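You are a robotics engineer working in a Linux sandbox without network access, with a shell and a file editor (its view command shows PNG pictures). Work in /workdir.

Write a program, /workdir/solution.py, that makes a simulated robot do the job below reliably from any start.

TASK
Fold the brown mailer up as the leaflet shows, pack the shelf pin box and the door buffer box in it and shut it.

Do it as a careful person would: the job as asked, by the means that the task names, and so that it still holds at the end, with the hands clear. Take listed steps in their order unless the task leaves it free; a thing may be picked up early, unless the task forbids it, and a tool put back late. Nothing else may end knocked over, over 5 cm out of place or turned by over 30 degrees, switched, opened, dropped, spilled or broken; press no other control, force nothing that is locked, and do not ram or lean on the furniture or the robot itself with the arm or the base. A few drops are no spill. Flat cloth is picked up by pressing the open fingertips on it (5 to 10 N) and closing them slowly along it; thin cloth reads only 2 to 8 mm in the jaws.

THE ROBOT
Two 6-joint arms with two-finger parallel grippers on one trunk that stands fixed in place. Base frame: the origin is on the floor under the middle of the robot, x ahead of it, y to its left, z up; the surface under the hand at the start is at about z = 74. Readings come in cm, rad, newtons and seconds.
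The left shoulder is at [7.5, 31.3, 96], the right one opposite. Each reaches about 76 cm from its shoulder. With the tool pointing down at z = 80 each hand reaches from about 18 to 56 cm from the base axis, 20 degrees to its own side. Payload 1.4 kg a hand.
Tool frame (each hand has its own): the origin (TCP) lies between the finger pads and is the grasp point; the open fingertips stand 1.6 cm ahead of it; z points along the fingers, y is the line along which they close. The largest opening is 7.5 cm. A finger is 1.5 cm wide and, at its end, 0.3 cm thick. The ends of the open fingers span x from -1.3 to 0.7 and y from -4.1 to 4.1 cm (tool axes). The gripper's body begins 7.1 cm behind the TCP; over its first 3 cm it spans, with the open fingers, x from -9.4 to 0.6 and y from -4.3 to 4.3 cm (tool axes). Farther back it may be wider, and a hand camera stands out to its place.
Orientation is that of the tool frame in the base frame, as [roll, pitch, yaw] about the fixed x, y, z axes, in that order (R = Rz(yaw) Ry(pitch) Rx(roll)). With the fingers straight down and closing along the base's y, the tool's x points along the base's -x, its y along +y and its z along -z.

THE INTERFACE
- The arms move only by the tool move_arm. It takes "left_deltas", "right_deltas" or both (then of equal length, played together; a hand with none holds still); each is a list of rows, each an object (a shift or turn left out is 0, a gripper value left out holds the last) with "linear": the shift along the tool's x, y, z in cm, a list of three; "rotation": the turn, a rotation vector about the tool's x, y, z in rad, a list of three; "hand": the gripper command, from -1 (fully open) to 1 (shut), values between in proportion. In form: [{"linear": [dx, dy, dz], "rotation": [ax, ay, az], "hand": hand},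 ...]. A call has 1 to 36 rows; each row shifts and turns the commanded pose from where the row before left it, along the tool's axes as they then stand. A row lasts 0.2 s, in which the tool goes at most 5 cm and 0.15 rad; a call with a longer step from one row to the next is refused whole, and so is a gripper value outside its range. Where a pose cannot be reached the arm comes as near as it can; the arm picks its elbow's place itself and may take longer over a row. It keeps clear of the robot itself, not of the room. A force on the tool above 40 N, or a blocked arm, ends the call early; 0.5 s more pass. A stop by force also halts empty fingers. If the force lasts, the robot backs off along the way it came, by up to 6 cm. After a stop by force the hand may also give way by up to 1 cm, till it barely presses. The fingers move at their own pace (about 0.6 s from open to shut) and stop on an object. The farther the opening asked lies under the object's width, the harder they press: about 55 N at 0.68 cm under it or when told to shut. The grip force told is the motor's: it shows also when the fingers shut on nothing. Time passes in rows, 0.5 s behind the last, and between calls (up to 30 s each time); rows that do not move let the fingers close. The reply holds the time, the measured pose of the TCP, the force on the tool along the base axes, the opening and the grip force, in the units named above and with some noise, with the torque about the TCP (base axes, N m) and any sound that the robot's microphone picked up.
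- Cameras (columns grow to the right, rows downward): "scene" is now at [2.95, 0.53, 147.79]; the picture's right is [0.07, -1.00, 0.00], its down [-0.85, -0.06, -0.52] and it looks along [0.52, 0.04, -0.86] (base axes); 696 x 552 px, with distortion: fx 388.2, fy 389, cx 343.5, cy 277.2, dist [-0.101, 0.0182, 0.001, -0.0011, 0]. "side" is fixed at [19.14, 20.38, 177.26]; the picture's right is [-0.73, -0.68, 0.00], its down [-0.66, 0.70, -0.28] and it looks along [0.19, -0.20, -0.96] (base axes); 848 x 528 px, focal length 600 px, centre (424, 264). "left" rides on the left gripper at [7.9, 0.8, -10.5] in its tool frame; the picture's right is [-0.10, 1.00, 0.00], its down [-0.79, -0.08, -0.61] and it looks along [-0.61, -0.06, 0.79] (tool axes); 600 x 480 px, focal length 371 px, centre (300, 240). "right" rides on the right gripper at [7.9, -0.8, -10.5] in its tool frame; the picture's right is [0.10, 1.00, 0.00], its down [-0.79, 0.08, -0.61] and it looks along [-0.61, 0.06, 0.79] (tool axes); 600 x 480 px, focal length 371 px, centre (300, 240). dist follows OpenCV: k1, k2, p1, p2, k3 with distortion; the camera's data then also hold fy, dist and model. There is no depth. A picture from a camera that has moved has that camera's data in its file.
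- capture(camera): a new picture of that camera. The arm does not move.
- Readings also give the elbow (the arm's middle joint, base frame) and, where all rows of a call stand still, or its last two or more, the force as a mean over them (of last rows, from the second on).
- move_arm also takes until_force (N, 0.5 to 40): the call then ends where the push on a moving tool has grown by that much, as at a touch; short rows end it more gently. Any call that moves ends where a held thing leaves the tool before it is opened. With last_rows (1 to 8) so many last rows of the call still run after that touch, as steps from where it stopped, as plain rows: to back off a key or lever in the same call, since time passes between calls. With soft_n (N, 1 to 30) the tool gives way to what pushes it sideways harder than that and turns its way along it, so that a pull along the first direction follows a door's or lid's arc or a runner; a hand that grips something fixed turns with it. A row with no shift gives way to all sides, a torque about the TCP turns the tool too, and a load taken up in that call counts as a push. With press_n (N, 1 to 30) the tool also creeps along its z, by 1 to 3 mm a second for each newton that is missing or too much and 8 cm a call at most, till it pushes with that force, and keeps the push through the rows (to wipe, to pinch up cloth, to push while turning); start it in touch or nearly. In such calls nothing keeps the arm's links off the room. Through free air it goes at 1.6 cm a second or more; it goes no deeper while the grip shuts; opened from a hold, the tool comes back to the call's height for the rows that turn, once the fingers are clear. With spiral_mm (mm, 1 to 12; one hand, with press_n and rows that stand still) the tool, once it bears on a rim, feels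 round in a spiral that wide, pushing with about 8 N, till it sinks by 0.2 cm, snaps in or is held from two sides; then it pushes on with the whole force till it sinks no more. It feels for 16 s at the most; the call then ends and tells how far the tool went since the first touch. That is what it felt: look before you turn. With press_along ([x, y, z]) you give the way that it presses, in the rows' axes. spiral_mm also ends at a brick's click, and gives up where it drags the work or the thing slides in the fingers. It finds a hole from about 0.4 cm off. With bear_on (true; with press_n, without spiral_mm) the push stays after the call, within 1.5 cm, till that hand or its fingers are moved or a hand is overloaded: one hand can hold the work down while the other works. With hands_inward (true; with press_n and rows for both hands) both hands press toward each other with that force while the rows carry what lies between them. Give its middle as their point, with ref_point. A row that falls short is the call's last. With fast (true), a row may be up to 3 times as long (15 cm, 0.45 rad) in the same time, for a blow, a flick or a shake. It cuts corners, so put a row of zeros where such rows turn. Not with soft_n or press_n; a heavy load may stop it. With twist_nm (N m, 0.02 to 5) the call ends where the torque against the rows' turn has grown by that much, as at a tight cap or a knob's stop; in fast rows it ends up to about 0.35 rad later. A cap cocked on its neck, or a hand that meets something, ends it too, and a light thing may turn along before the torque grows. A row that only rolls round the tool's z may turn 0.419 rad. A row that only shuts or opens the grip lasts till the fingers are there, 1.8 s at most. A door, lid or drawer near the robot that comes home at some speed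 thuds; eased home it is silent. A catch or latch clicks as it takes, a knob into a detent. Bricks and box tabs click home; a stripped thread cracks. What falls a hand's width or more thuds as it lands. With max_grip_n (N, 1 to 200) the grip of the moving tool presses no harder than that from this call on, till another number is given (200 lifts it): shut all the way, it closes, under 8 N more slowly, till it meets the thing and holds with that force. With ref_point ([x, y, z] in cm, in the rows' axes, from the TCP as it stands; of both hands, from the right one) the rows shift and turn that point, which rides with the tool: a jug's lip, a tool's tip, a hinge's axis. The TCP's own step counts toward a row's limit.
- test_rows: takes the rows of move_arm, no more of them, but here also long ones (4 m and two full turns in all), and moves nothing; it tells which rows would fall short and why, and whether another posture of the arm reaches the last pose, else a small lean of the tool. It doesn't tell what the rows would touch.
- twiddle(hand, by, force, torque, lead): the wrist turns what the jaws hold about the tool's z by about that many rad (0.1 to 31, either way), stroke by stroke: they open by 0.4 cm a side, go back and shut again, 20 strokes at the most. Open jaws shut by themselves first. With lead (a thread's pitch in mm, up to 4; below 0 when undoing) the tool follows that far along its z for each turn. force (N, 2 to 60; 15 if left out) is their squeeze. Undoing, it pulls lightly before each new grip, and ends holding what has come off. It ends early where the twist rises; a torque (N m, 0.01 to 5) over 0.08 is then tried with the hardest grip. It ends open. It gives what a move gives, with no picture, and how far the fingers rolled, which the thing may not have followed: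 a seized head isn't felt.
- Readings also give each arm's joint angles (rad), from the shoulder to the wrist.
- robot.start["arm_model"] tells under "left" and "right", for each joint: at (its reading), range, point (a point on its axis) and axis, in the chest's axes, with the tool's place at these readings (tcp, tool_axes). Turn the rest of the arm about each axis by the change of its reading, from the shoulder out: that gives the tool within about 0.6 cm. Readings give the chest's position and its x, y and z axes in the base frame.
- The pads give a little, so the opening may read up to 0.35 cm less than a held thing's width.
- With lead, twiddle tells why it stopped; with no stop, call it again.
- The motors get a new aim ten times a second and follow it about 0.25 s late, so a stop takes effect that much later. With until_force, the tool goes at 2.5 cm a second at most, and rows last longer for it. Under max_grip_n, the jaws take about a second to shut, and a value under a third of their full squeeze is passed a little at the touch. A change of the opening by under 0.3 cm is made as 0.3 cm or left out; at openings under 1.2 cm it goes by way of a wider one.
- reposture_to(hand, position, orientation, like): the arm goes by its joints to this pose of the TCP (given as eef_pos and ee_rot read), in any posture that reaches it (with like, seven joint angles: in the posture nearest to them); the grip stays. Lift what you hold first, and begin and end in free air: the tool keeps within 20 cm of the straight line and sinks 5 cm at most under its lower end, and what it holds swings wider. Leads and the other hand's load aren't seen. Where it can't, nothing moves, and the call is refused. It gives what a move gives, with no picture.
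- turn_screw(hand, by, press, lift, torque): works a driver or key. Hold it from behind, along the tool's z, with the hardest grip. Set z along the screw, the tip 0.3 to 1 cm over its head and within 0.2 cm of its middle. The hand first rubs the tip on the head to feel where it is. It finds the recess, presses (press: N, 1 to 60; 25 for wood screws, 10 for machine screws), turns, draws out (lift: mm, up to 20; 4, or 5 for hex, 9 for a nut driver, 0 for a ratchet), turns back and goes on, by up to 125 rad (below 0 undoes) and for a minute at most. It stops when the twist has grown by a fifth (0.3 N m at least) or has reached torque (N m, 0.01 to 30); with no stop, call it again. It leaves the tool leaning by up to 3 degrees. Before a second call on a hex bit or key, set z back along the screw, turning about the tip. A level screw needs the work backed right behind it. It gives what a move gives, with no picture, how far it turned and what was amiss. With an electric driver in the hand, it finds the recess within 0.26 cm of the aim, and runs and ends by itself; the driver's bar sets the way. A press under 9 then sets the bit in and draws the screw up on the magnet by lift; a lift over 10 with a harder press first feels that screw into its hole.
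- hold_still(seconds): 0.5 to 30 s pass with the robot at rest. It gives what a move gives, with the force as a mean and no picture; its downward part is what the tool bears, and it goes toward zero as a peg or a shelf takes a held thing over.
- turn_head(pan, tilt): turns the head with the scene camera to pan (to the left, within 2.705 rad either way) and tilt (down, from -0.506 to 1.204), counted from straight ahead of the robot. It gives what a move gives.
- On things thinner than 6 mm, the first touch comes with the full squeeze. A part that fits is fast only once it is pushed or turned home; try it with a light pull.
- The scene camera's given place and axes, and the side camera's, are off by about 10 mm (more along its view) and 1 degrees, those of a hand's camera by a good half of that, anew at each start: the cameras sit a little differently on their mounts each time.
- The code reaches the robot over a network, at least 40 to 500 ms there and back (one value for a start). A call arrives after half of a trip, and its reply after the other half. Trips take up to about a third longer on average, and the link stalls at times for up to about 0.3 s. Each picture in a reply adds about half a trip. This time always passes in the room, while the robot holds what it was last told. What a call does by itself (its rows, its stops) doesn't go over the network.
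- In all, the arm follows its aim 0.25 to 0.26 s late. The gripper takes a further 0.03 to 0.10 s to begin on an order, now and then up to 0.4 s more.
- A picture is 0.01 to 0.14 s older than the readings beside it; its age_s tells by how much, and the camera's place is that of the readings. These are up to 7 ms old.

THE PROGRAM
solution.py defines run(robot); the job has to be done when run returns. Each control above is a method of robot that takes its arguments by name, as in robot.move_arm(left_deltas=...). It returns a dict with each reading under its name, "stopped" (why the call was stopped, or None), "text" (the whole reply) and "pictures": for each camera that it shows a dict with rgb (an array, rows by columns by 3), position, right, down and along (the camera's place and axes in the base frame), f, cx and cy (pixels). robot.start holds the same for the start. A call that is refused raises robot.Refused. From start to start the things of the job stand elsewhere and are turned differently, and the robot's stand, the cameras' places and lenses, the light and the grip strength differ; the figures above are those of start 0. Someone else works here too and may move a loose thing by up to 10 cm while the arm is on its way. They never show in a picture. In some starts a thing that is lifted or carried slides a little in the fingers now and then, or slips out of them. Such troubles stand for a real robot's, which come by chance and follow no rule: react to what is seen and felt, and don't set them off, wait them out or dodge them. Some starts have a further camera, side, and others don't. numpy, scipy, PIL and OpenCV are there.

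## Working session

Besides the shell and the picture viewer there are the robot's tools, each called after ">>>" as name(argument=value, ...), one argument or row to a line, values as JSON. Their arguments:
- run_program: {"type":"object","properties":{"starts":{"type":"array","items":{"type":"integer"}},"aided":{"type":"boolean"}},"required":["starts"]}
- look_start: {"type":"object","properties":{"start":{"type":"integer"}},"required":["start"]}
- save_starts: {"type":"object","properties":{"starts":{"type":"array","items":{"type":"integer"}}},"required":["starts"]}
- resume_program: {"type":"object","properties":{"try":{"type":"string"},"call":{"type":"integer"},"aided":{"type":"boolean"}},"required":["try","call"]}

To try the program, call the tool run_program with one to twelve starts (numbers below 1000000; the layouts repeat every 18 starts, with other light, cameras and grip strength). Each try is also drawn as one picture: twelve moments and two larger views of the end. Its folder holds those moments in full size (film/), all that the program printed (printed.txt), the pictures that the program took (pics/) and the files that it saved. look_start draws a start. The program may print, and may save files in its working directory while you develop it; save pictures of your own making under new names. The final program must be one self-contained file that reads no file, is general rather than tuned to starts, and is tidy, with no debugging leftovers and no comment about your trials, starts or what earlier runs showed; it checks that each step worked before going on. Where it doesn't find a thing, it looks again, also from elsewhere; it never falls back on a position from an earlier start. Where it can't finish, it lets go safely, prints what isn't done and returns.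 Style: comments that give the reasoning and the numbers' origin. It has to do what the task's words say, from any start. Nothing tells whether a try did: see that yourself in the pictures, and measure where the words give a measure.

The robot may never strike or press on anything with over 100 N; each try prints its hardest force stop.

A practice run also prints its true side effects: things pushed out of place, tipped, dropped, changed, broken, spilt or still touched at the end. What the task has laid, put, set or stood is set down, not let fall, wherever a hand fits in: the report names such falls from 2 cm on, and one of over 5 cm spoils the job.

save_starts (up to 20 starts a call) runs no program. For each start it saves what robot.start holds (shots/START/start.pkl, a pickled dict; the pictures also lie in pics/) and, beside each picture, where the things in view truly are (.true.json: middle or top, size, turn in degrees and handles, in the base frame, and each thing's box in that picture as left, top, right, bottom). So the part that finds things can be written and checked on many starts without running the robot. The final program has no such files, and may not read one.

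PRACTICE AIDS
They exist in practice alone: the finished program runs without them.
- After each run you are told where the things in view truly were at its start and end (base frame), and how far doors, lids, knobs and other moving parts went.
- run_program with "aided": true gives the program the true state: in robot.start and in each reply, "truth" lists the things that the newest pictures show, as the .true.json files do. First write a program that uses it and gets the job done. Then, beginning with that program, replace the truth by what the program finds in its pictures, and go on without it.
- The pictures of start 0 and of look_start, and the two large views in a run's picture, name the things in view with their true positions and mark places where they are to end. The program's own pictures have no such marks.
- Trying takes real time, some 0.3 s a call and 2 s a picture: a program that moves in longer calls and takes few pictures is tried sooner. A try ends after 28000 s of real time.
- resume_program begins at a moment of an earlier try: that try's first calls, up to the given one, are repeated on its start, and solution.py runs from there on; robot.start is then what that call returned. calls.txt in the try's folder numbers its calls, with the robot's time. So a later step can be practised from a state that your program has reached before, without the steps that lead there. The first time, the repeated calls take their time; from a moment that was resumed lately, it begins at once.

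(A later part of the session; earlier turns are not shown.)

```bash
cd /workdir && cat src/b3_rig.py src/b4_find.py src/b5_things.py
```

```text
class Trouble(Exception):
    """A step could not be done."""


class Stopped(Trouble):
    """The robot ended a move early."""


class Pose:
    """Where a hand's tip is to be, its axes, its opening, and its push (N) and twist (N cm) there."""

    def __init__(self, tip, rot, gap=0.0, push=(0, 0, 0), twist=(0, 0, 0)):
        self.tip, self.rot, self.gap, self.push, self.twist = vec(*tip), rot, gap, vec(*push), vec(*twist)

    def but(self, **changes):
        return Pose(**{**vars(self), **changes})

    def shifted(self, by):
        return self.but(tip=self.tip + by)

    def back(self, way):
        return self.shifted(-way * self.rot[:, 2])

    def eased(self):
        return self.but(push=(0, 0, 0), twist=(0, 0, 0))

    def toward(self, other, t):
        rot = self.rot @ exp_rot(t * log_rot(self.rot.T @ other.rot))
        return Pose(rot=rot, **{name: value + t * (vars(other)[name] - value)
                                for name, value in vars(self).items() if name != "rot"})

    def rows_to(self, other, step):
        """Rows needed to get there; a turn counts as the way of a point 25 cm out."""
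        way = max(np.linalg.norm(other.tip - self.tip), 25 * np.linalg.norm(log_rot(self.rot.T @ other.rot)))
        return max(1, int(np.ceil(max(way / step, np.linalg.norm(other.push - self.push) / 4,
                                      abs(other.gap - self.gap) / (2.5 * step)))))


class Rig:
    """The robot, moved in true poses."""

    def __init__(self, robot):
        self.robot, self.reading, self.clicks = robot, robot.start, 0
        chest = vec(*robot.start["chest position"])
        self.arms = {h: Arm(robot.start["arm_model"][h], chest) for h in HANDS}
        self.mounts = {name: np.zeros(6) for name in HANDS + ("scene",)}
        self.aim, self.goal, self.guess = {}, {}, {}
        for hand in HANDS:
            self.restart(hand, self.opening(hand))

    def angles(self, hand):
        return vec(*self.reading[hand + "_joint angles"])[JOINTS]

    def opening(self, hand):
        return self.reading[hand + "_finger_gap"]

    def force(self, hand):
        """The force on the tool."""
        return vec(*self.reading[hand + "_wrist_force"])

    def pose(self, hand):
        """Where the hand truly is."""
        arm, angles = self.arms[hand], self.angles(hand)
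        # The load is told better by how far the joints lag than by the force reading.
        aimed, _ = arm.inverse(self.aim[hand][0] + self.aim[hand][1] @ TIP, self.aim[hand][1], angles)
        bent = FLEX / SOFTNESS * (angles - aimed)
        return Pose(*arm.forward(angles + arm.error(angles) + bent)[:2], self.opening(hand))

    def lag(self, hand):
        """How far the tip stands off its goal. A push that meets nothing carries it well beyond."""
        return np.linalg.norm(self.pose(hand).tip - self.goal[hand].tip)

    def restart(self, hand, gap):
        """After a stop the robot counts its rows from where the hand stands."""
        rot = Rotation.from_euler("xyz", self.reading[hand + "_ee_rot"]).as_matrix()
        self.aim[hand] = vec(*self.reading[hand + "_eef_pos"]), rot
        self.goal[hand] = Pose(*self.aim[hand], gap)
        self.retell(hand)

    def retell(self, hand):
        """Takes the goal from where the hand stands."""
        self.guess[hand] = self.angles(hand) + self.arms[hand].error(self.angles(hand))
        self.goal[hand] = Pose(*self.arms[hand].forward(self.guess[hand])[:2], self.goal[hand].gap)

    def rows(self, hand, poses):
        """The rows for these poses, each with the aim and the angles that it leaves."""
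        arm, angles, (place, rot), out = self.arms[hand], self.guess[hand], self.aim[hand], []
        for pose in poses:
            angles, miss = arm.inverse(pose.tip, pose.rot, angles)
            if miss > 1.0:
                raise Trouble(f"the {hand} hand can't reach {np.round(pose.tip, 1)}")
            # A soft joint pushes by being aimed beyond where it can go.
            lead = (SOFTNESS + FLEX) * (arm.forward(angles)[2].T @ np.r_[pose.push, pose.twist])
            tip, new_rot, _ = arm.forward(np.clip(angles - arm.error(angles) + lead, *arm.limits))
            new_place = tip - new_rot @ TIP
            shift, spin = new_place - place, log_rot(rot.T @ new_rot)
            count = int(max(np.linalg.norm(shift) / 4.9, np.linalg.norm(spin) / 0.148)) + 1
            for _ in range(count):
                row = {"linear": (rot.T @ shift / count).tolist(), "rotation": (spin / count).tolist(),
                       "hand": float(np.clip(1 - 2 * pose.gap / OPEN, -1, 1))}
                place, rot = place + shift / count, rot @ exp_rot(spin / count)
                out.append((row, (place, rot), angles, pose))
        return out

    def note(self, reply):
        """Counts the clicks that were heard."""
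        self.clicks += sum(line.count("click") for line in reply["text"].splitlines() if line.startswith("heard"))
        return reply

    def play(self, tracks, **options):
        """Plays a pose a row."""
        rows = {hand: self.rows(hand, poses) for hand, poses in tracks.items()}
        length = max(map(len, rows.values()))
        for hand, steps in rows.items():
            steps += [({"hand": steps[-1][0]["hand"]},) + steps[-1][1:]] * (length - len(steps))
        for first in range(0, length, 36):
            part = {hand: steps[first:first + 36] for hand, steps in rows.items()}
            self.reading = self.note(self.robot.move_arm(
                **{hand + "_deltas": [step[0] for step in steps] for hand, steps in part.items()}, **options))
            why = self.reading["stopped"]
            for hand, steps in part.items():
                _, self.aim[hand], self.guess[hand], goal = steps[-1]
                self.goal[hand] = goal
                if why or hand + " hand out of reach" in self.reading["text"]:
                    self.restart(hand, goal.gap)
                    if not why and self.goal[hand].rows_to(goal.eased(), 1.5) > 1:
                        why = f"the {hand} hand fell short"
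            if why:
                raise Stopped(why)

    def move(self, hand, *poses, **options):
        self.move_together({hand: poses}, **options)

    def move_together(self, ways, step=2.5, **options):
        """Each hand goes through its poses in straight lines, in time with the other, step cm a row."""
        tracks, last = {hand: [] for hand in ways}, dict(self.goal)
        for poses in zip(*ways.values()):
            count = max(last[hand].rows_to(pose, step) for hand, pose in zip(ways, poses))
            for hand, pose in zip(ways, poses):
                tracks[hand] += [last[hand].toward(pose, (k + 1) / count) for k in range(count)]
                last[hand] = pose
        self.play(tracks, **options)

    def joint_track(self, hand, pose):
        """Poses on the way that turns each joint evenly, which no joint's end can cut off."""
        arm, begin, first = self.arms[hand], self.guess[hand], self.goal[hand]
        end, miss = arm.inverse(pose.tip, pose.rot, arm.facing(pose.tip, pose.rot))
        if miss > 1.0:
            raise Trouble(f"the {hand} hand can't reach {np.round(pose.tip, 1)}")
        count = int(max(np.linalg.norm(pose.tip - first.tip) / 3.5, np.linalg.norm(end - begin) / 0.13)) + 1
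        return [Pose(*arm.forward(begin + (end - begin) * k / count)[:2], pose.gap) for k in range(1, count + 1)]

    def travel(self, **poses):
        """Free moves of one hand or both."""
        self.play({hand: self.joint_track(hand, pose) for hand, pose in poses.items()})

    def wait(self, seconds):
        self.reading = self.note(self.robot.hold_still(seconds=seconds))

    def shut(self, hand, pose, force):
        """Under a limit on the grip the jaws are slow, so this waits till they stand still. Returns the opening."""
        self.move(hand, *[pose] * 6, max_grip_n=force)
        before = OPEN + 1
        while before - self.opening(hand) > 0.08 and self.opening(hand) > 0.3:
            before = self.opening(hand)
            self.wait(0.5)
        return self.opening(hand)

    def turn_head(self, pan):
        """A tilt of 1 rad has the whole table in view."""
        self.reading = self.note(self.robot.turn_head(pan=pan, tilt=1.0))

    def look(self, camera):
        """A picture, with its camera where it truly is."""
        view = View(self.note(self.robot.capture(camera=camera))["pictures"][camera])
        if camera in HANDS:
            view.angles = self.angles(camera)
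            tip, rot, _ = self.arms[camera].forward(view.angles)
            view.mount = rot.T @ (view.position - tip), rot.T @ view.axes
            view.given = self.hand_camera(camera, view, self.arms[camera].zero, np.zeros(6))
            grey = cv2.GaussianBlur(view.rgb.mean(2), (0, 0), 2)
            fingers = grey < 0.42 * np.percentile(grey, 85)
            view.hidden = cv2.dilate(fingers.astype(np.uint8), np.ones((5, 5)))
        else:
            view.given = view.position, view.axes
        view.position, view.axes = nudged(view.given, self.mounts[camera])
        self.hide_robot(view, camera)
        return view

    def hand_camera(self, hand, view, zero, mount):
        arm = self.arms[hand]
        tip, rot, _ = arm.forward(view.angles + arm.error(view.angles, zero))
        return nudged((tip + rot @ view.mount[0], rot @ view.mount[1]), mount)

    def hide_robot(self, view, camera):
        """Marks what the trunk's deck and the arms cover in the head's picture."""
        if camera != "scene":
            return
        deck = np.array([(x, y, 89.3) for x in (0, 16.8) for y in (-42, 42)])
        fill_hull(view.hidden, view.project(deck))
        ball = np.array([unit(v) for v in np.mgrid[-1:2, -1:2, -1:2].reshape(3, -1).T if v.any()])
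        for hand in HANDS:
            pose, elbow = self.pose(hand), vec(*self.reading[hand + "_elbow"])
            palm, wrist = (pose.tip + pose.rot @ vec(-4.5, 0, -back) for back in (11, 27))
            shoulder = self.arms[hand].points[0] * [1, 1, 0] + vec(0, 0, 96)
            links = [(shoulder, 6, elbow, 6.5), (elbow, 8, wrist, 7.5), (wrist, 6.5, palm, 7.5),
                     (palm, 7.5, pose.tip, 1 + pose.gap / 2), (palm, 4, pose.tip + pose.rot @ vec(8.5, 0, -12.5), 2.5)]
            for a, size_a, b, size_b in links:
                fill_hull(view.hidden, view.project(np.vstack([a + size_a * ball, b + size_b * ball])))


# ---------------------------------------------------------------- finding the blank, and calibrating on it

CELL = 0.5
GRID = np.stack(np.meshgrid(np.arange(-10, 105, CELL), np.arange(-75, 75, CELL), [TABLE], indexing="ij"), -1)[:, :, 0]
DOWN = axes(-UP, vec(-1, 0, 0))
# The corner of each open fingertip that stands highest in the hand's picture, from the tip.
FINGER_ENDS = np.array([(0.63, -3.96, -0.05), (0.63, 3.96, -0.05)])


def card_map(view):
    """The picture laid on the table: 1 for brown, -1 for grey, 0 where it is not in sight."""
    uv = view.project(GRID)
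    warmth, seen = sample(view.warmth, uv), sample(view.hidden, uv, 1) == 0
    near = seen & (np.abs(GRID[..., 0] - 45) < 18) & (np.abs(GRID[..., 1]) < 40)
    grey = np.percentile(warmth[near], 25)
    return np.clip((warmth - grey - 0.06) / 0.03, -1, 1).astype(np.float32) * seen


def search_mailer(view, shape, yaws, within):
    """The place and yaw where the mailer's shadow, as cast from the camera, best covers brown.

    Grey has to lie round it, which rules out the fence and the floor."""
    brown, best = card_map(view), (-np.inf, shape)
    for yaw in yaws:
        shadow = np.zeros(brown.shape, np.uint8)
        for name, (rot, shift) in placements({**shape, "yaw": yaw}).items():
            rays = SLABS[name] @ rot.T + shift - view.position
            on_table = view.position + rays * ((TABLE - view.position[2]) / rays[:, 2:])
            fill_hull(shadow, ((on_table - GRID[0, 0])[:, 1::-1]) / CELL)
        ring = cv2.dilate(shadow, np.ones((9, 9))) - shadow
        left, top, width, height = cv2.boundingRect(ring)
        template = (shadow - 1.5 * ring).astype(np.float32)[top:top + height, left:left + width]
        score = cv2.matchTemplate(brown, template, cv2.TM_CCORR)
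        rows, columns = np.indices(score.shape)
        score[np.hypot(rows - top, columns - left) * CELL > within] = -np.inf
        row, column = np.unravel_index(np.argmax(score), score.shape)
        if score[row, column] > best[0]:
            moved = {"x": shape["x"] + (row - top) * CELL, "y": shape["y"] + (column - left) * CELL, "yaw": yaw}
            best = score[row, column], {**shape, **moved}
    return best[1]


def changed(shape, names, by):
    return {**shape, **{name: shape.get(name, 0) + d for name, d in zip(names, by)}}


def refine_mailer(views, shape, loose=None, reaches=(10, 6, 4, 3, 3)):
    """Fits the mailer's place, and the creases named in loose (name -> how unsure, degrees)."""
    spread = {"x": 2, "y": 2, "yaw": 5, **(loose or {})}
    cameras = [(v.position, v.axes) for v in views]
    p, shares = fit_outline(views, lambda q: (changed(shape, spread, q), cameras), vec(*spread.values()), reaches)
    return changed(shape, spread, p), min(shares)


def finger_ends(views):
    """Pixels of the open fingertips, or None. The fingers stay dark while their background changes."""
    light = np.max([cv2.GaussianBlur(v.rgb.mean(2), (0, 0), 0.7) / np.percentile(v.rgb.mean(2), 85) for v in views], 0)
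    expected = views[0].project(FINGER_ENDS, views[0].mount)
    found = []
    for u, v in np.round(expected).astype(int):
        patch = light[v - 45:v + 45, u - 45:u + 45]
        count, labels, stats, _ = cv2.connectedComponentsWithStats((patch < 0.72 * np.percentile(patch, 75)).astype(np.uint8))
        if count < 2:
            return None
        rows, columns = np.nonzero(labels == 1 + np.argmax(stats[1:, cv2.CC_STAT_AREA]))
        found.append((columns[rows < rows.min() + 4].mean() + u - 45, rows.min() + v - 45))
    off = np.array(found) - expected
    return np.array(found) if np.abs(off).max() < 43 and abs(off[0, 1] - off[1, 1]) < 6 else None


def viewing_poses(rig, hand, target):
    """Poses from which the hand's camera sees the target, with the wrist bent another way in each."""
    foot = rig.arms[hand].points[0] * [1, 1, 0]
    out = unit((target - foot) * [1, 1, 0])
    across = np.cross(UP, out) * SIGN[hand]
    for lean, sideways, roll, height in ((0.1, 0, 0, 16), (0.3, 0.5, 60, 12), (0.25, -0.3, -50, 13), (0.6, 0.1, 10, 8)):
        rot = axes(lean * out + sideways * across - UP, turn(UP, roll * SIGN[hand]) @ -out)
        sight = rot @ unit(vec(-7.4, 0, 12.1))      # from the camera past the tip
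        offset = (target + sight * height / sight[2] - foot) * [1, 1, 0]
        tip = foot + unit(offset) * min(np.linalg.norm(offset), 42 + 15 * lean) + (TABLE + height) * UP
        tip[0] = max(tip[0], 28 + 12 * lean)
        yield Pose(tip, rot, OPEN)


def calibrate(rig, scene, hand_views, shape):
    """Finds the joints' zero errors and the cameras' true places from pictures of the flat blank.

    Returns the blank's place in the frame that all of them then agree on, and how well each picture fits."""
    place = ("x", "y", "yaw")
    views = [scene] + [v for hand in HANDS for v in hand_views[hand]]
    ends = {hand: finger_ends(hand_views[hand]) for hand in HANDS}

    def arm_part(p, hand):
        return np.split(p[9 + 12 * HANDS.index(hand):][:12], 2)

    def model(p):
        cameras = [nudged(scene.given, p[3:9])]
        for hand in HANDS:
            cameras += [rig.hand_camera(hand, v, *arm_part(p, hand)) for v in hand_views[hand]]
        return changed(shape, place, p), cameras

    def tip_misses(p):
        misses = [hand_views[h][0].project(FINGER_ENDS, nudged(hand_views[h][0].mount, arm_part(p, h)[1])) - ends[h]
                  for h in HANDS if ends[h] is not None]
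        return np.ravel(misses)

    # The errors to be expected, as the robot's description gives them.
    spread = np.r_[3, 3, 5, [1] * 3, [0.018] * 3, np.tile(np.r_[[0.04] * 6, [0.5] * 3, [0.01] * 3], 2)]
    p, shares = fit_outline(views, model, spread, (60, 45, 30, 20, 12, 8, 5, 4), tip_misses)
    rig.mounts["scene"] = p[3:9]
    for hand in HANDS:
        rig.arms[hand].zero, rig.mounts[hand] = arm_part(p, hand)
        rig.retell(hand)
    return changed(shape, place, p), shares


# ---------------------------------------------------------------- finding the other things

# Length, width and height, and which two colour channels stand out over which third.
ITEMS = {
    "shelf pin box": ((7.0, 4.5, 1.9), (1, 2, 0)),       # teal
    "door buffer box": ((7.5, 5.0, 1.8), (0, 2, 1)),     # purple
}


class Sighting:
    """The middle of an item's top, the yaw of its length, and whether all of it showed."""

    def __init__(self, top, yaw, whole):
        self.top, self.yaw, self.whole = top, yaw, whole


def find_item(view, name, floor=TABLE):
    """The item as the picture shows it, lying on floor, or None."""
    (length, width, height), (first, second, third) = ITEMS[name]
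    light = np.log(cv2.GaussianBlur(view.rgb, (0, 0), 0.8) + 8)
    # The least warm part of a picture is grey table or finger; it tells the camera's colour cast.
    low, high = np.percentile(view.warmth, (5, 30))
    light -= np.median(light[(view.warmth >= low) & (view.warmth <= high)], 0)
    tint = np.minimum(light[..., first], light[..., second]) - light[..., third]
    # Closing bridges the white lettering.
    coloured = cv2.morphologyEx((tint > 0.08).astype(np.uint8), cv2.MORPH_CLOSE, np.ones((3, 3)))
    _, labels = cv2.connectedComponents(coloured)
    plane = GRID + (floor - TABLE + height / 2) * UP
    on_table = (np.abs(GRID[..., 1]) < 60) & (GRID[..., 0] > 8) & (GRID[..., 0] < 80)
    uv = view.project(plane).astype(np.float32)
    found = cv2.remap(labels.astype(np.float32), uv[..., 0], uv[..., 1], cv2.INTER_NEAREST).astype(int) * on_table
    area = np.bincount(found.ravel()) * CELL ** 2
    area[0] = 0
    area[area > 3 * length * width] = 0
    if area.max() < 0.25 * length * width:
        return None
    blob = labels == area.argmax()
    blob &= tint > 0.4 * np.median(tint[blob])
    outline = np.zeros(blob.shape, np.uint8)
    fill_hull(outline, np.argwhere(blob)[:, ::-1], 255)
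    # The footprint is what the outline covers both at the item's foot and at its top.
    patch = plane[found == area.argmax()].mean(0) + np.stack(np.meshgrid(*[np.arange(-8, 8, 0.05)] * 2, [0]), -1)[:, :, 0]
    inside = np.all([sample(outline, view.project(patch + dz * UP)) > 127 for dz in (-height / 2, height / 2)], 0)
    if inside.sum() < 10:
        return None
    middle, sides, yaw = cv2.minAreaRect(patch[inside][:, :2].astype(np.float32))
    whole = abs(max(sides) - length) < 1 and abs(min(sides) - width) < 0.8
    return Sighting(vec(*middle, floor + height), yaw + 90 * (sides[0] < sides[1]), whole)


def find_leaflet(view):
    """The x at which the white leaflet's foot begins, behind the place of work, or None."""
    uv = view.project(GRID)
    white, seen = sample(view.rgb.min(2), uv), sample(view.hidden, uv, 1) == 0
    x, side = GRID[..., 0], np.abs(GRID[..., 1])
    table = np.median(white[seen & (x > 28) & (x < 58) & (side < 50)])
    behind = seen & (x > 45) & (side < 20)
    bright = behind & (white > max(1.2 * table, (table + np.percentile(white[behind], 95)) / 2))
    # Opening drops the specks of paint on the table.
    bright = cv2.morphologyEx(bright.astype(np.uint8), cv2.MORPH_OPEN, np.ones((2, 9))) > 0
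    return x[bright].min() if bright.sum() * CELL ** 2 > 100 else None
```

```bash
cd /workdir && cat src/c2_place.py src/c5_pack.py; cat dry.py; cat mk.sh; cat ev.py; cat l.sh lg.sh; cat exp/k.py exp/all.py
```

```text
# ---------------------------------------------------------------- sliding things over the table

TABLE_FRICTION = 0.55
MIDDLE = vec(0, 7, 0)       # of the flat blank


def slide(job, tips, rots, force):
    """Fingertips that bear on something take it along their ways, and lift off."""
    rig, ways = job.rig, {}
    for hand, way in tips.items():
        onward = [TABLE_FRICTION * d / (np.linalg.norm(d) + 1e-6) for d in np.gradient(way, axis=0)]
        ways[hand] = [Pose(tip, rot, push=force * (d - UP)) for tip, rot, d in zip(way, rots[hand], onward)]
    rig.move_together(ways, step=0.8)
    # The soft arms trail behind, so they are sent on by what is missing.
    missing = {hand: (way[-1] - rig.pose(hand).tip) * [1, 1, 0] for hand, way in tips.items()}
    rig.move_together({hand: [rig.goal[hand].shifted(by), rig.goal[hand].but(push=-force * UP)]
                       for hand, by in missing.items()}, step=0.4)
    job.lift_off(*tips)


def places_toward(job, target):
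    """The mailer's way to target in small steps. It turns about its middle and keeps short of the leaflet."""
    begin, end = (vec(s["x"], s["y"], 0) + turn(UP, s["yaw"]) @ MIDDLE for s in (job.shape, target))
    spin = wrap(target["yaw"] - job.shape["yaw"])
    for t in np.linspace(0, 1, int(max(np.linalg.norm(end - begin) / 1.5, abs(spin) / 4)) + 3):
        yaw = job.shape["yaw"] + t * spin
        x, y, _ = begin + t * (end - begin) - turn(UP, yaw) @ MIDDLE
        place = {"x": x, "y": y, "yaw": yaw}
        if "back" not in job.shape and t > 0:
            place["x"] -= max(0, mailer_edges(place)[..., 0].max() - job.far_limit)
        yield place


def drag_mailer(job, target):
    """Two fingertips take the mailer toward target, as far as their reach allows.

    A stiff panel rubs with its corners, so the tips have to stand far apart to turn it."""
    spots = [(14, -4.5), (14, 4.5), (21, -4), (21, 4)]
    if "back" not in job.shape:
        spots += [(8, -10), (14, -9), (8, -4), (8, 4), (14, 9), (7, 16), (12.5, 20), (7, 23), (6, 29)]
    spots = np.array([(s * x, y, CARD) for x, y in spots for s in (-1, 1)])
    places = list(places_toward(job, target))
    tips = np.array([spots @ turn(UP, p["yaw"]).T + vec(p["x"], p["y"], TABLE) for p in places])
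    # Nearer than x = 28 a hand's camera would meet the deck. Leaning apart, the hands need 13 cm between their tips.
    left, right = ((tips[..., 0] > 28) & (np.linalg.norm((tips - job.rig.arms[h].points[0])[..., :2], axis=2) < 46) for h in HANDS)
    usable = np.cumprod(left[:, :, None] & right[:, None, :] & (tips[:, :, None, 1] - tips[:, None, :, 1] > 12.5), 0).sum(0)
    apart = np.linalg.norm(spots[:, None] - spots, axis=2)
    pair = np.unravel_index(np.argmax((usable - 1) * np.minimum(apart, 30) ** 2 + apart), usable.shape)
    count = usable[pair]
    if count < 2:
        raise Trouble("the mailer lies where the hands can't both bear on it")
    ways = {hand: tips[:count, spot] for hand, spot in zip(HANDS, pair)}
    rots = {hand: turn(ALONG_X, 14 * SIGN[hand]) @ DOWN for hand in HANDS}
    higher = job.press({hand: Pose(way[0], rots[hand]) for hand, way in ways.items()}, 11)
    slide(job, {hand: way + higher[hand] * UP for hand, way in ways.items()}, {hand: [rots[hand]] * count for hand in HANDS}, 11)
    job.shape.update(places[count - 1])


def on_front(job, hand, gap=0):
    return job.pose((SIGN[hand] * 6.5, -HALF_Y, 4.0), leaning(hand, 38), SIGN[hand] * ALONG_X, gap)


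def hold_by_front(job, hand):
    """Grips the front wall of the box and bears down."""
    job.rig.travel(**{hand: on_front(job, hand, 4).back(7).shifted(12 * UP)})
    job.pinch(hand, on_front(job, hand, 4), FULL_GRIP)
    job.rig.move(hand, on_front(job, hand).but(push=-12 * UP))


def tow_mailer(job, target):
    """Once a side has locked the front wall, one hand takes the box along by that wall."""
    hand, way = "left" if job.shape["y"] > 0 else "right", []
    hold_by_front(job, hand)
    for place in list(places_toward(job, target)):
        job.shape.update(place)
        way.append(on_front(job, hand).but(push=-2 * UP))
    job.rig.move(hand, *way, step=0.8)
    job.let_go(hand)


def put_mailer(job, x, slack=1.0, guesses=({},), **loose):
    """Brings the mailer square in front of the robot, its base's middle at x, and looks that it is there."""
    for _ in range(10):
        job.look(guesses, **loose)
        if max(abs(job.shape["x"] - x) / 1.3, abs(job.shape["y"]) / 2.5, abs(wrap(job.shape["yaw"] + 90)) / 4) < slack:
            return
        shift = tow_mailer if job.shape.get("right outer", 0) > 80 else drag_mailer
        shift(job, {"x": x, "y": 0, "yaw": -90})
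    raise Trouble("the mailer doesn't follow the hands")


def sight_item(job, name):
    """Looks for an item with the head, and failing that with each hand from above its side of the table."""
    rig = job.rig
    job.park()
    seen = find_item(rig.look("scene"), name)
    for hand, x, side in product(HANDS, (30, 45), (38, 15)):
        if seen:
            break
        rig.travel(**{hand: Pose((x, -SIGN[hand] * side, 100), axes(vec(0.3 * (x > 40), 0, -1), vec(0, -SIGN[hand], 0)), OPEN)})
        seen = find_item(rig.look(hand), name)
        job.park()
    if not seen:
        raise Trouble(f"the {name} is not in sight")
    return seen


def hover(job, hand, name, seen, pose_for, floor=TABLE):
    """Follows the item with the hand's camera till it lies where the hand is aimed. Returns the pose on it."""
    for _ in range(3):
        job.rig.travel(**{hand: pose_for(seen).back(10)})
        before, seen = seen, find_item(job.rig.look(hand), name, floor)
        if not seen:
            break
        if seen.whole and np.linalg.norm(seen.top - before.top) < 2.5:
            return pose_for(seen)
    raise Trouble(f"the {name} is not where it was")


def drag_item(job, hand, name, seen, stations):
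    """One fingertip on its top takes an item through the stations (x, y)."""
    rig, foot = job.rig, job.rig.arms[hand].points[0]

    def stance(tip):
        """Leaning by 28 degrees the hand is soft enough to keep a light push. Far out it
        has to lean away from the shoulder; near the deck its camera has to turn aside."""
        out = (tip - foot) * [1, 1, 0]
        lean = max(2 * (np.linalg.norm(out) - 43), 0)
        near = np.interp(tip[0], [26, 32], [1, 0])
        sideways = SIGN[hand] * np.interp(np.linalg.norm(out), [20, 28, 45, 57], [0, 28, 28, 0])
        fingers = sin(lean) * unit(out) + sin(sideways) * np.cross(UP, unit(out)) - cos(lean) * UP - 0.2 * near * ALONG_X
        return axes(fingers, turn(UP, 90 * near * SIGN[hand]) @ -ALONG_X)

    def on_top(sighting):
        length = turn(UP, wrap(sighting.yaw, 180))[:, 0]
        tip = sighting.top + length * np.clip(24 - sighting.top[0], 0, 2)
        return Pose(tip, stance(tip))

    pose = hover(job, hand, name, seen, on_top)
    rig.move(hand, pose.shifted(1.2 * UP))
    rig.move(hand, pose, pose.but(push=-10 * UP), step=0.4)
    height = rig.pose(hand).tip[2]
    if height < pose.tip[2] - 0.8:
        raise Trouble(f"the fingertip missed the {name}")
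    corners = [vec(*point, height) for point in [pose.tip[:2]] + stations]
    way = np.vstack([np.linspace(a, b, int(np.linalg.norm(b - a) / 1.5) + 2)[1:] for a, b in zip(corners, corners[1:])])
    way = np.vstack([corners[0], way])
    slide(job, {hand: way}, {hand: [stance(tip) for tip in way]}, 9)


def put_aside(job, name, least):
    """Sees to it that an item lies at least that far to its side, where an upright hand can take it."""
    hand = job.hand_for[name]
    side = -SIGN[hand]
    for _ in range(4):
        seen = sight_item(job, name)
        x, y, _ = seen.top
        if side * y > least and x > 28 and np.linalg.norm((seen.top - job.rig.arms[hand].points[0])[:2]) < 44:
            return seen
        # Outward first, which leads away from the mailer.
        drag_item(job, hand, name, seen, [(max(x, 26), side * max(side * y, min(side * y + 6, 42))), (37, side * 41)])
    raise Trouble(f"the {name} doesn't follow the fingertip")


def make_room(job):
    """The hands work low over the table as far as 33 cm to either side."""
    from_left = sorted(ITEMS, key=lambda name: -sight_item(job, name).top[1])
    job.hand_for = dict(zip(from_left, HANDS))
    for name in ITEMS:
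        put_aside(job, name, 36.5)


# ---------------------------------------------------------------- packing

ITEM_GRIP = 10      # N; the boxes are light cartons
SLOT = 4.3          # x of an item's middle: side by side, clear of each other and of the lid's wings


def lies_inside(job, seen):
    x, y, _ = job.local(seen.top)
    return abs(x) < HALF_X and abs(y) < HALF_Y


def pack(job, name):
    rig, hand = job.rig, job.hand_for[name]
    s, (length, width, height) = SIGN[hand], ITEMS[name][0]
    low = 0.5       # of the fingertips over what the item lies on

    def grasp(seen):
        """Across the width. Of the two ways round, the one with the camera nearer the shoulder is in the wrist's range."""
        x, y, _ = rig.arms[hand].points[0] - seen.top
        home = np.degrees(np.arctan2(y, x)) + 15 * s
        return Pose(seen.top - (height - low) * UP, axes(-UP, turn(UP, home + wrap(seen.yaw - home, 180))[:, 0]), OPEN)

    put_mailer(job, box_x(job), 3, lid=8)
    seen = find_item(rig.look("scene"), name, TABLE + CARD)
    if not (seen and lies_inside(job, seen)):
        pose = hover(job, hand, name, put_aside(job, name, 22), grasp)
        rig.move(hand, pose.shifted(2.5 * UP))
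        rig.move(hand, pose, step=0.25, until_force=13)
        if abs(rig.shut(hand, pose.but(gap=0), ITEM_GRIP) - width) > 0.6:
            raise Trouble(f"the fingers don't hold the {name} across its width")
        # With the camera outward, the broad side of the fingers has the box's length for room.
        inside = job.pose((s * SLOT, 0, CARD + low), -UP, s * ALONG_X)
        beside, over = job.shifted(inside, 16 * s, 0, 4), (WALL + 1.6) * UP
        try:
            rig.move(hand, pose.but(gap=0).shifted(3 * UP))
            rig.travel(**{hand: beside})
            rig.move(hand, job.shifted(inside, 13 * s, 0, 0).shifted(over), inside.shifted(over))
            rig.move(hand, inside.shifted(UP), step=1.5)
        except Trouble:
            if rig.opening(hand) > width - 0.6:
                set_down(job, hand, low)
            raise
        rig.move(hand, inside, inside.shifted(-0.1 * UP), step=0.3)
        job.let_go(hand, width + 1.2, 11)
        seen = find_item(job.look(lid=8), name, TABLE + CARD)
    if not (seen and lies_inside(job, seen)):
        raise Trouble(f"the {name} is not in the mailer")


def set_down(job, hand, low):
    """Lowers what the hand holds till it rests on something."""
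    pose = job.rig.goal[hand].but(gap=0)
    with suppress(Trouble):
        job.rig.move(hand, pose.shifted((TABLE + low - pose.tip[2]) * UP), step=0.5, until_force=12)
"""dry run of solution.py: no physics, reports IK margins and clearances per call. args: layout [v]"""
import pickle,sys,os,json,glob,numpy as np
src=open('/workdir/solution.py').read(); os.makedirs('/tmp/dry',exist_ok=True); os.chdir('/tmp/dry')
sys.path.insert(0,'/workdir'); import chk
VERB='v' in sys.argv; LAY=[int(a) for a in sys.argv[1:] if a.isdigit()] or [4]
if 'all' in sys.argv: LAY=range(18)
LEAF=[69,66,61.5,79.5,66,77,71,65,76.5,64.5,70.5,71,68.5,61.5,80,70,75,73.5]
SEEN=set()
for lay in LAY:
    G={}; exec(compile(src,'solution.py','exec'),G)
    ST=chk.ST; Rig,Job,Pose,HANDS=G['Rig'],G['Job'],G['Pose'],G['HANDS']
    T={t['name']:t for f in glob.glob(f'/workdir/shots/{lay}/pics/*.true.json') for t in json.load(open(f))['things']}
    class Fake:
        start=ST; Refused=KeyError
        def __getattr__(s,k): return lambda **kw: {**ST,'truth':[],'stopped':None}
    cache={}
    def pts(p):
        g=round(p.gap*2)/2
        if g not in cache: cache[g]=chk.tool_points(g)
        P,L=cache[g]; return P@p.rot.T+p.tip,L
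    N=[0]; IT={n:G['Sighting'](np.r_[T[n]['centre'][:2],75.9],T[n]['yaw'],True) for n in G['ITEMS']}; GAP=[.22]
    def play(rig,tracks,**kw):
        rows={h:rig.rows(h,p) for h,p in tracks.items()}; n=max(map(len,rows.values())); N[0]+=n+3
        worst={}
        def note(k,v,w=''):
            if k not in worst or v<worst[k][0]: worst[k]=(v,w)
        f=sys._getframe(1); ch=[]; loc={}
        while f and f.f_code.co_name!='work' and f.f_code.co_name!='<module>':
            if f.f_code.co_name not in('move','move_together','travel','f','<lambda>'): ch.append('%s:%d'%(f.f_code.co_name,f.f_lineno)); loc[f.f_code.co_name]=f.f_locals
            f=f.f_back
        for i in list(range(0,n,3))+[n-1]:
            now={h:(rows[h][min(i,len(rows[h])-1)][3] if h in rows else rig.goal[h]) for h in HANDS}; W={h:pts(now[h]) for h in HANDS}
            for h in rows:
                q=rows[h][min(i,len(rows[h])-1)][2]; a=rig.arms[h]; m=np.degrees(np.minimum(q-a.limits[0],a.limits[1]-q)); note('marg',m.min(),h[0]+'j%d'%(m.argmin()+1))
                P,L=W[h]; far=(L!='tip')&(L!='finger'); note('tab',P[far,2].min()-74,h[0]+L[far][P[far,2].argmin()])
                note('plat',np.linalg.norm(np.maximum(np.c_[P[:,0]-16.5,np.abs(P[:,1])-42,P[:,2]-89.5],0),axis=1).min(),h[0])
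                near=np.abs(P[:,1])<28
                if near.any(): note('leaf',(LEAF[lay]+(P[near,2]-74)*.75-P[near,0]).min()*.8,h[0])
                job=G['JOB'][0]
                if job is not None and job.shape:
                    D=chk.panel_dist(P[far],job.shape); d,nm,l=min((d.min(),k,L[far][d.argmin()]) for k,d in D.items()); note('card',d,h[0]+l+'/'+nm)
                    F=L=='finger'; D=chk.panel_dist(P[F],job.shape); d,nm=min((d.min(),k) for k,d in D.items() if 'ear' not in k); note('fing',d,h[0]+'/'+nm)
            note('hands',np.linalg.norm(W['left'][0][::2,None]-W['right'][0][None,::2],axis=2).min())
        for h,r in rows.items(): _,rig.aim[h],rig.guess[h],rig.goal[h]=r[-1]
        if 'drag_item' in loc and 'slide' in loc: IT[loc['drag_item']['name']].top[:2]=rig.goal[h].tip[:2]
        if 'pack' in loc and 'inside' in loc['pack']: IT[loc['pack']['name']].top[:2]=rig.goal[h].tip[:2] if 'let_go' in loc else IT[loc['pack']['name']].top[:2]
        GAP[0]=loc['pack']['width'] if 'pack' in loc else 6.4 if 'curl_wing' in loc else .9 if 'snap_tabs' in loc else .55 if 'crease_wing' in loc else .22
        if 'snap_tabs' in loc and 'lean' in loc['snap_tabs']: rig.clicks+=1
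        lim=dict(marg=6,tab=1.5,plat=1.5,card=1,fing=-1,hands=7,leaf=2); bad=[f'{k} {v:.1f} {w}' for k,(v,w) in worst.items() if v<lim[k] or VERB]
        key=(tuple(ch[:3]),tuple(b.split()[0] for b in bad))
        if bad and (VERB or key not in SEEN): SEEN.add(key); print(lay,'<'.join(ch[:3]),' | '.join(bad))
    def survey(job):
        m=T['brown mailer']; job.park(); shape=dict(x=m['centre'][0],y=m['centre'][1],yaw=m['yaw']); rot,shift=G['placements'](shape)['base']; job.shape=shape
        for h in HANDS:
            for p in G['viewing_poses'](job.rig,h,shift+4*rot[:,1]): job.rig.travel(**{h:p})
            job.park()
        job.far_limit=max(LEAF[lay]-1.5,G['mailer_edges'](shape)[...,0].max())
    G['STEPS'][0]=('find',survey)
    Rig.play=play; Rig.pose=lambda s,h:s.goal[h]; Rig.look=lambda s,c:None; Rig.opening=lambda s,h:max(getattr(s,'goal',{}).get(h,Pose((0,0,0),0)).gap,GAP[0])
    Job.inspect=lambda s,h,x,z,g:(s.rig.travel(**{h:s.pose((G['SIGN'][h]*x,0,z),(0,0,-1),(G['SIGN'][h],0,0),7.5)}),s.shape.update(g[0]))
    Job.look=lambda s,g=({},),**k:(s.park(),s.shape.update(g[0])); G['st']=G['keep']=G['save']=lambda *a,**k:None; G['find_item']=lambda v,n,*a:IT[n]
    G['print']=lambda *a:print(lay,*a) if str(a[0]).startswith(('Trouble','Not')) else None
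    if 'dry_hook' in G: G['dry_hook']()
    G['run'](Fake()); print(lay,'dry ok, about %d s'%(N[0]*.2))
#!/bin/bash
# dev build: src + dev helpers + experiment file [run number, call to resume from]
cd /workdir; cat src/*.py exp/devlib.py "$1" > solution.py
if [ -n "$2" ]; then python3 - "$2" "$3" >> solution.py <<'X'
import sys,glob,pickle
d=sorted(glob.glob('/workdir/runs/%03d_*'%int(sys.argv[1])))
d=[x for x in d if len(sys.argv[1].split())==1][-1] if len(d)==1 else [x for x in d if x.endswith('start'+__import__('os').environ['S'])][0]
S=pickle.load(open(d+'/state.pkl','rb')); n=int(sys.argv[2])
print('RESUME_CALL=%d\nRESUME_STATE=%r'%(n,S[n])); print(d,file=sys.stderr)
X
fi
python3 -m py_compile solution.py
"""offline access to the logged looks: from ev import *; L=looks(run,start); v=view(L[i])"""
import pickle,glob,numpy as np,cv2
src=''.join(open(f).read() for f in sorted(glob.glob('/workdir/src/*.py'))); exec(compile(src,'src','exec'),globals())
np.set_printoptions(precision=2,suppress=True,linewidth=170)
def looks(run,start): return pickle.load(open('/workdir/runs/%03d_start%d/looks.pkl'%(run,start),'rb'))
def view(l):
    rgb=cv2.imdecode(l['png'],1); v=View(dict(rgb=rgb,position=[0,0,0],right=[1,0,0],down=[0,1,0],along=[0,0,1],f=1,cx=0,cy=0))
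    vars(v).update(l['view']); v.hidden=np.unpackbits(l['hidden'])[:rgb.shape[0]*rgb.shape[1]].reshape(rgb.shape[:2]); return v
def truth(l): return {k:v['now'] for k,v in l['truth'].items() if 'now' in v}
def draw(v,shape):
    im=v.rgb[...,::-1].astype(np.uint8).copy(); im[v.hidden>0]=im[v.hidden>0]*.6+(60,0,60)
    for name,(rot,shift) in placements(shape).items():
        cv2.polylines(im,[np.round(v.project(SLABS[name][:len(SLABS[name])//2]@rot.T+shift)).astype(np.int32)],True,(0,255,0),1)
    return im
#!/bin/bash
# l.sh RUN START FROM TO [grep -v pattern]: compact log
W=260 ./lg.sh $1 $2 ${3:-0} ${4:-9999} | grep -v -E "retreat|${5:-^zzz}" | python3 -c "
import sys,re
last={}
for l in sys.stdin:
    l=l.rstrip()
    if l.startswith('#') and '| T ' in l:
        a,b=l.split('| T '); w=b.split(); cur={'pos':' '.join(w[:3])}
        for x in w[3:]: cur[re.match('[A-Za-z]+',x).group()]=x
        d=[v for k,v in cur.items() if last.get(k)!=v]+[k+'0' for k in last if k not in cur]; last=cur
        l=re.sub(r'<\S+','',a).replace(' g0.00','')+'| '+' '.join(d)
    elif l.startswith('#'): l=re.sub(r'<\S+','',l)
    print(l[:175])
"
#!/bin/bash
# lg.sh RUN START FROM TO : log lines between two call numbers
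d=$(ls -d /workdir/runs/$(printf %03d $1)_start$2); awk -v a=${3:-0} -v b=${4:-9999} '{ if (match($0,/^#[0-9]+/)) n=substr($0,2,RLENGTH-1)+0; if (n>=a && n<=b) print }' $d/log.txt | grep -v -E "^#[0-9]+ (park|survey|lift_off)" | cut -c1-${W:-165}
_snap=snap_tabs; FAILED=set()
def snap_tabs(job,hand):
    if hand not in FAILED:
        FAILED.add(hand); raise Trouble('test abort')
    _snap(job,hand)
def dry_hook():
    Job.look=lambda s,g=({},),**k:(s.park(),s.shape.update(g[3] if 'right rim' in g[0] or 'left rim' in g[0] else g[0]))
def run(robot): steps(resume(robot))
def run(robot): steps(resume(robot))
```

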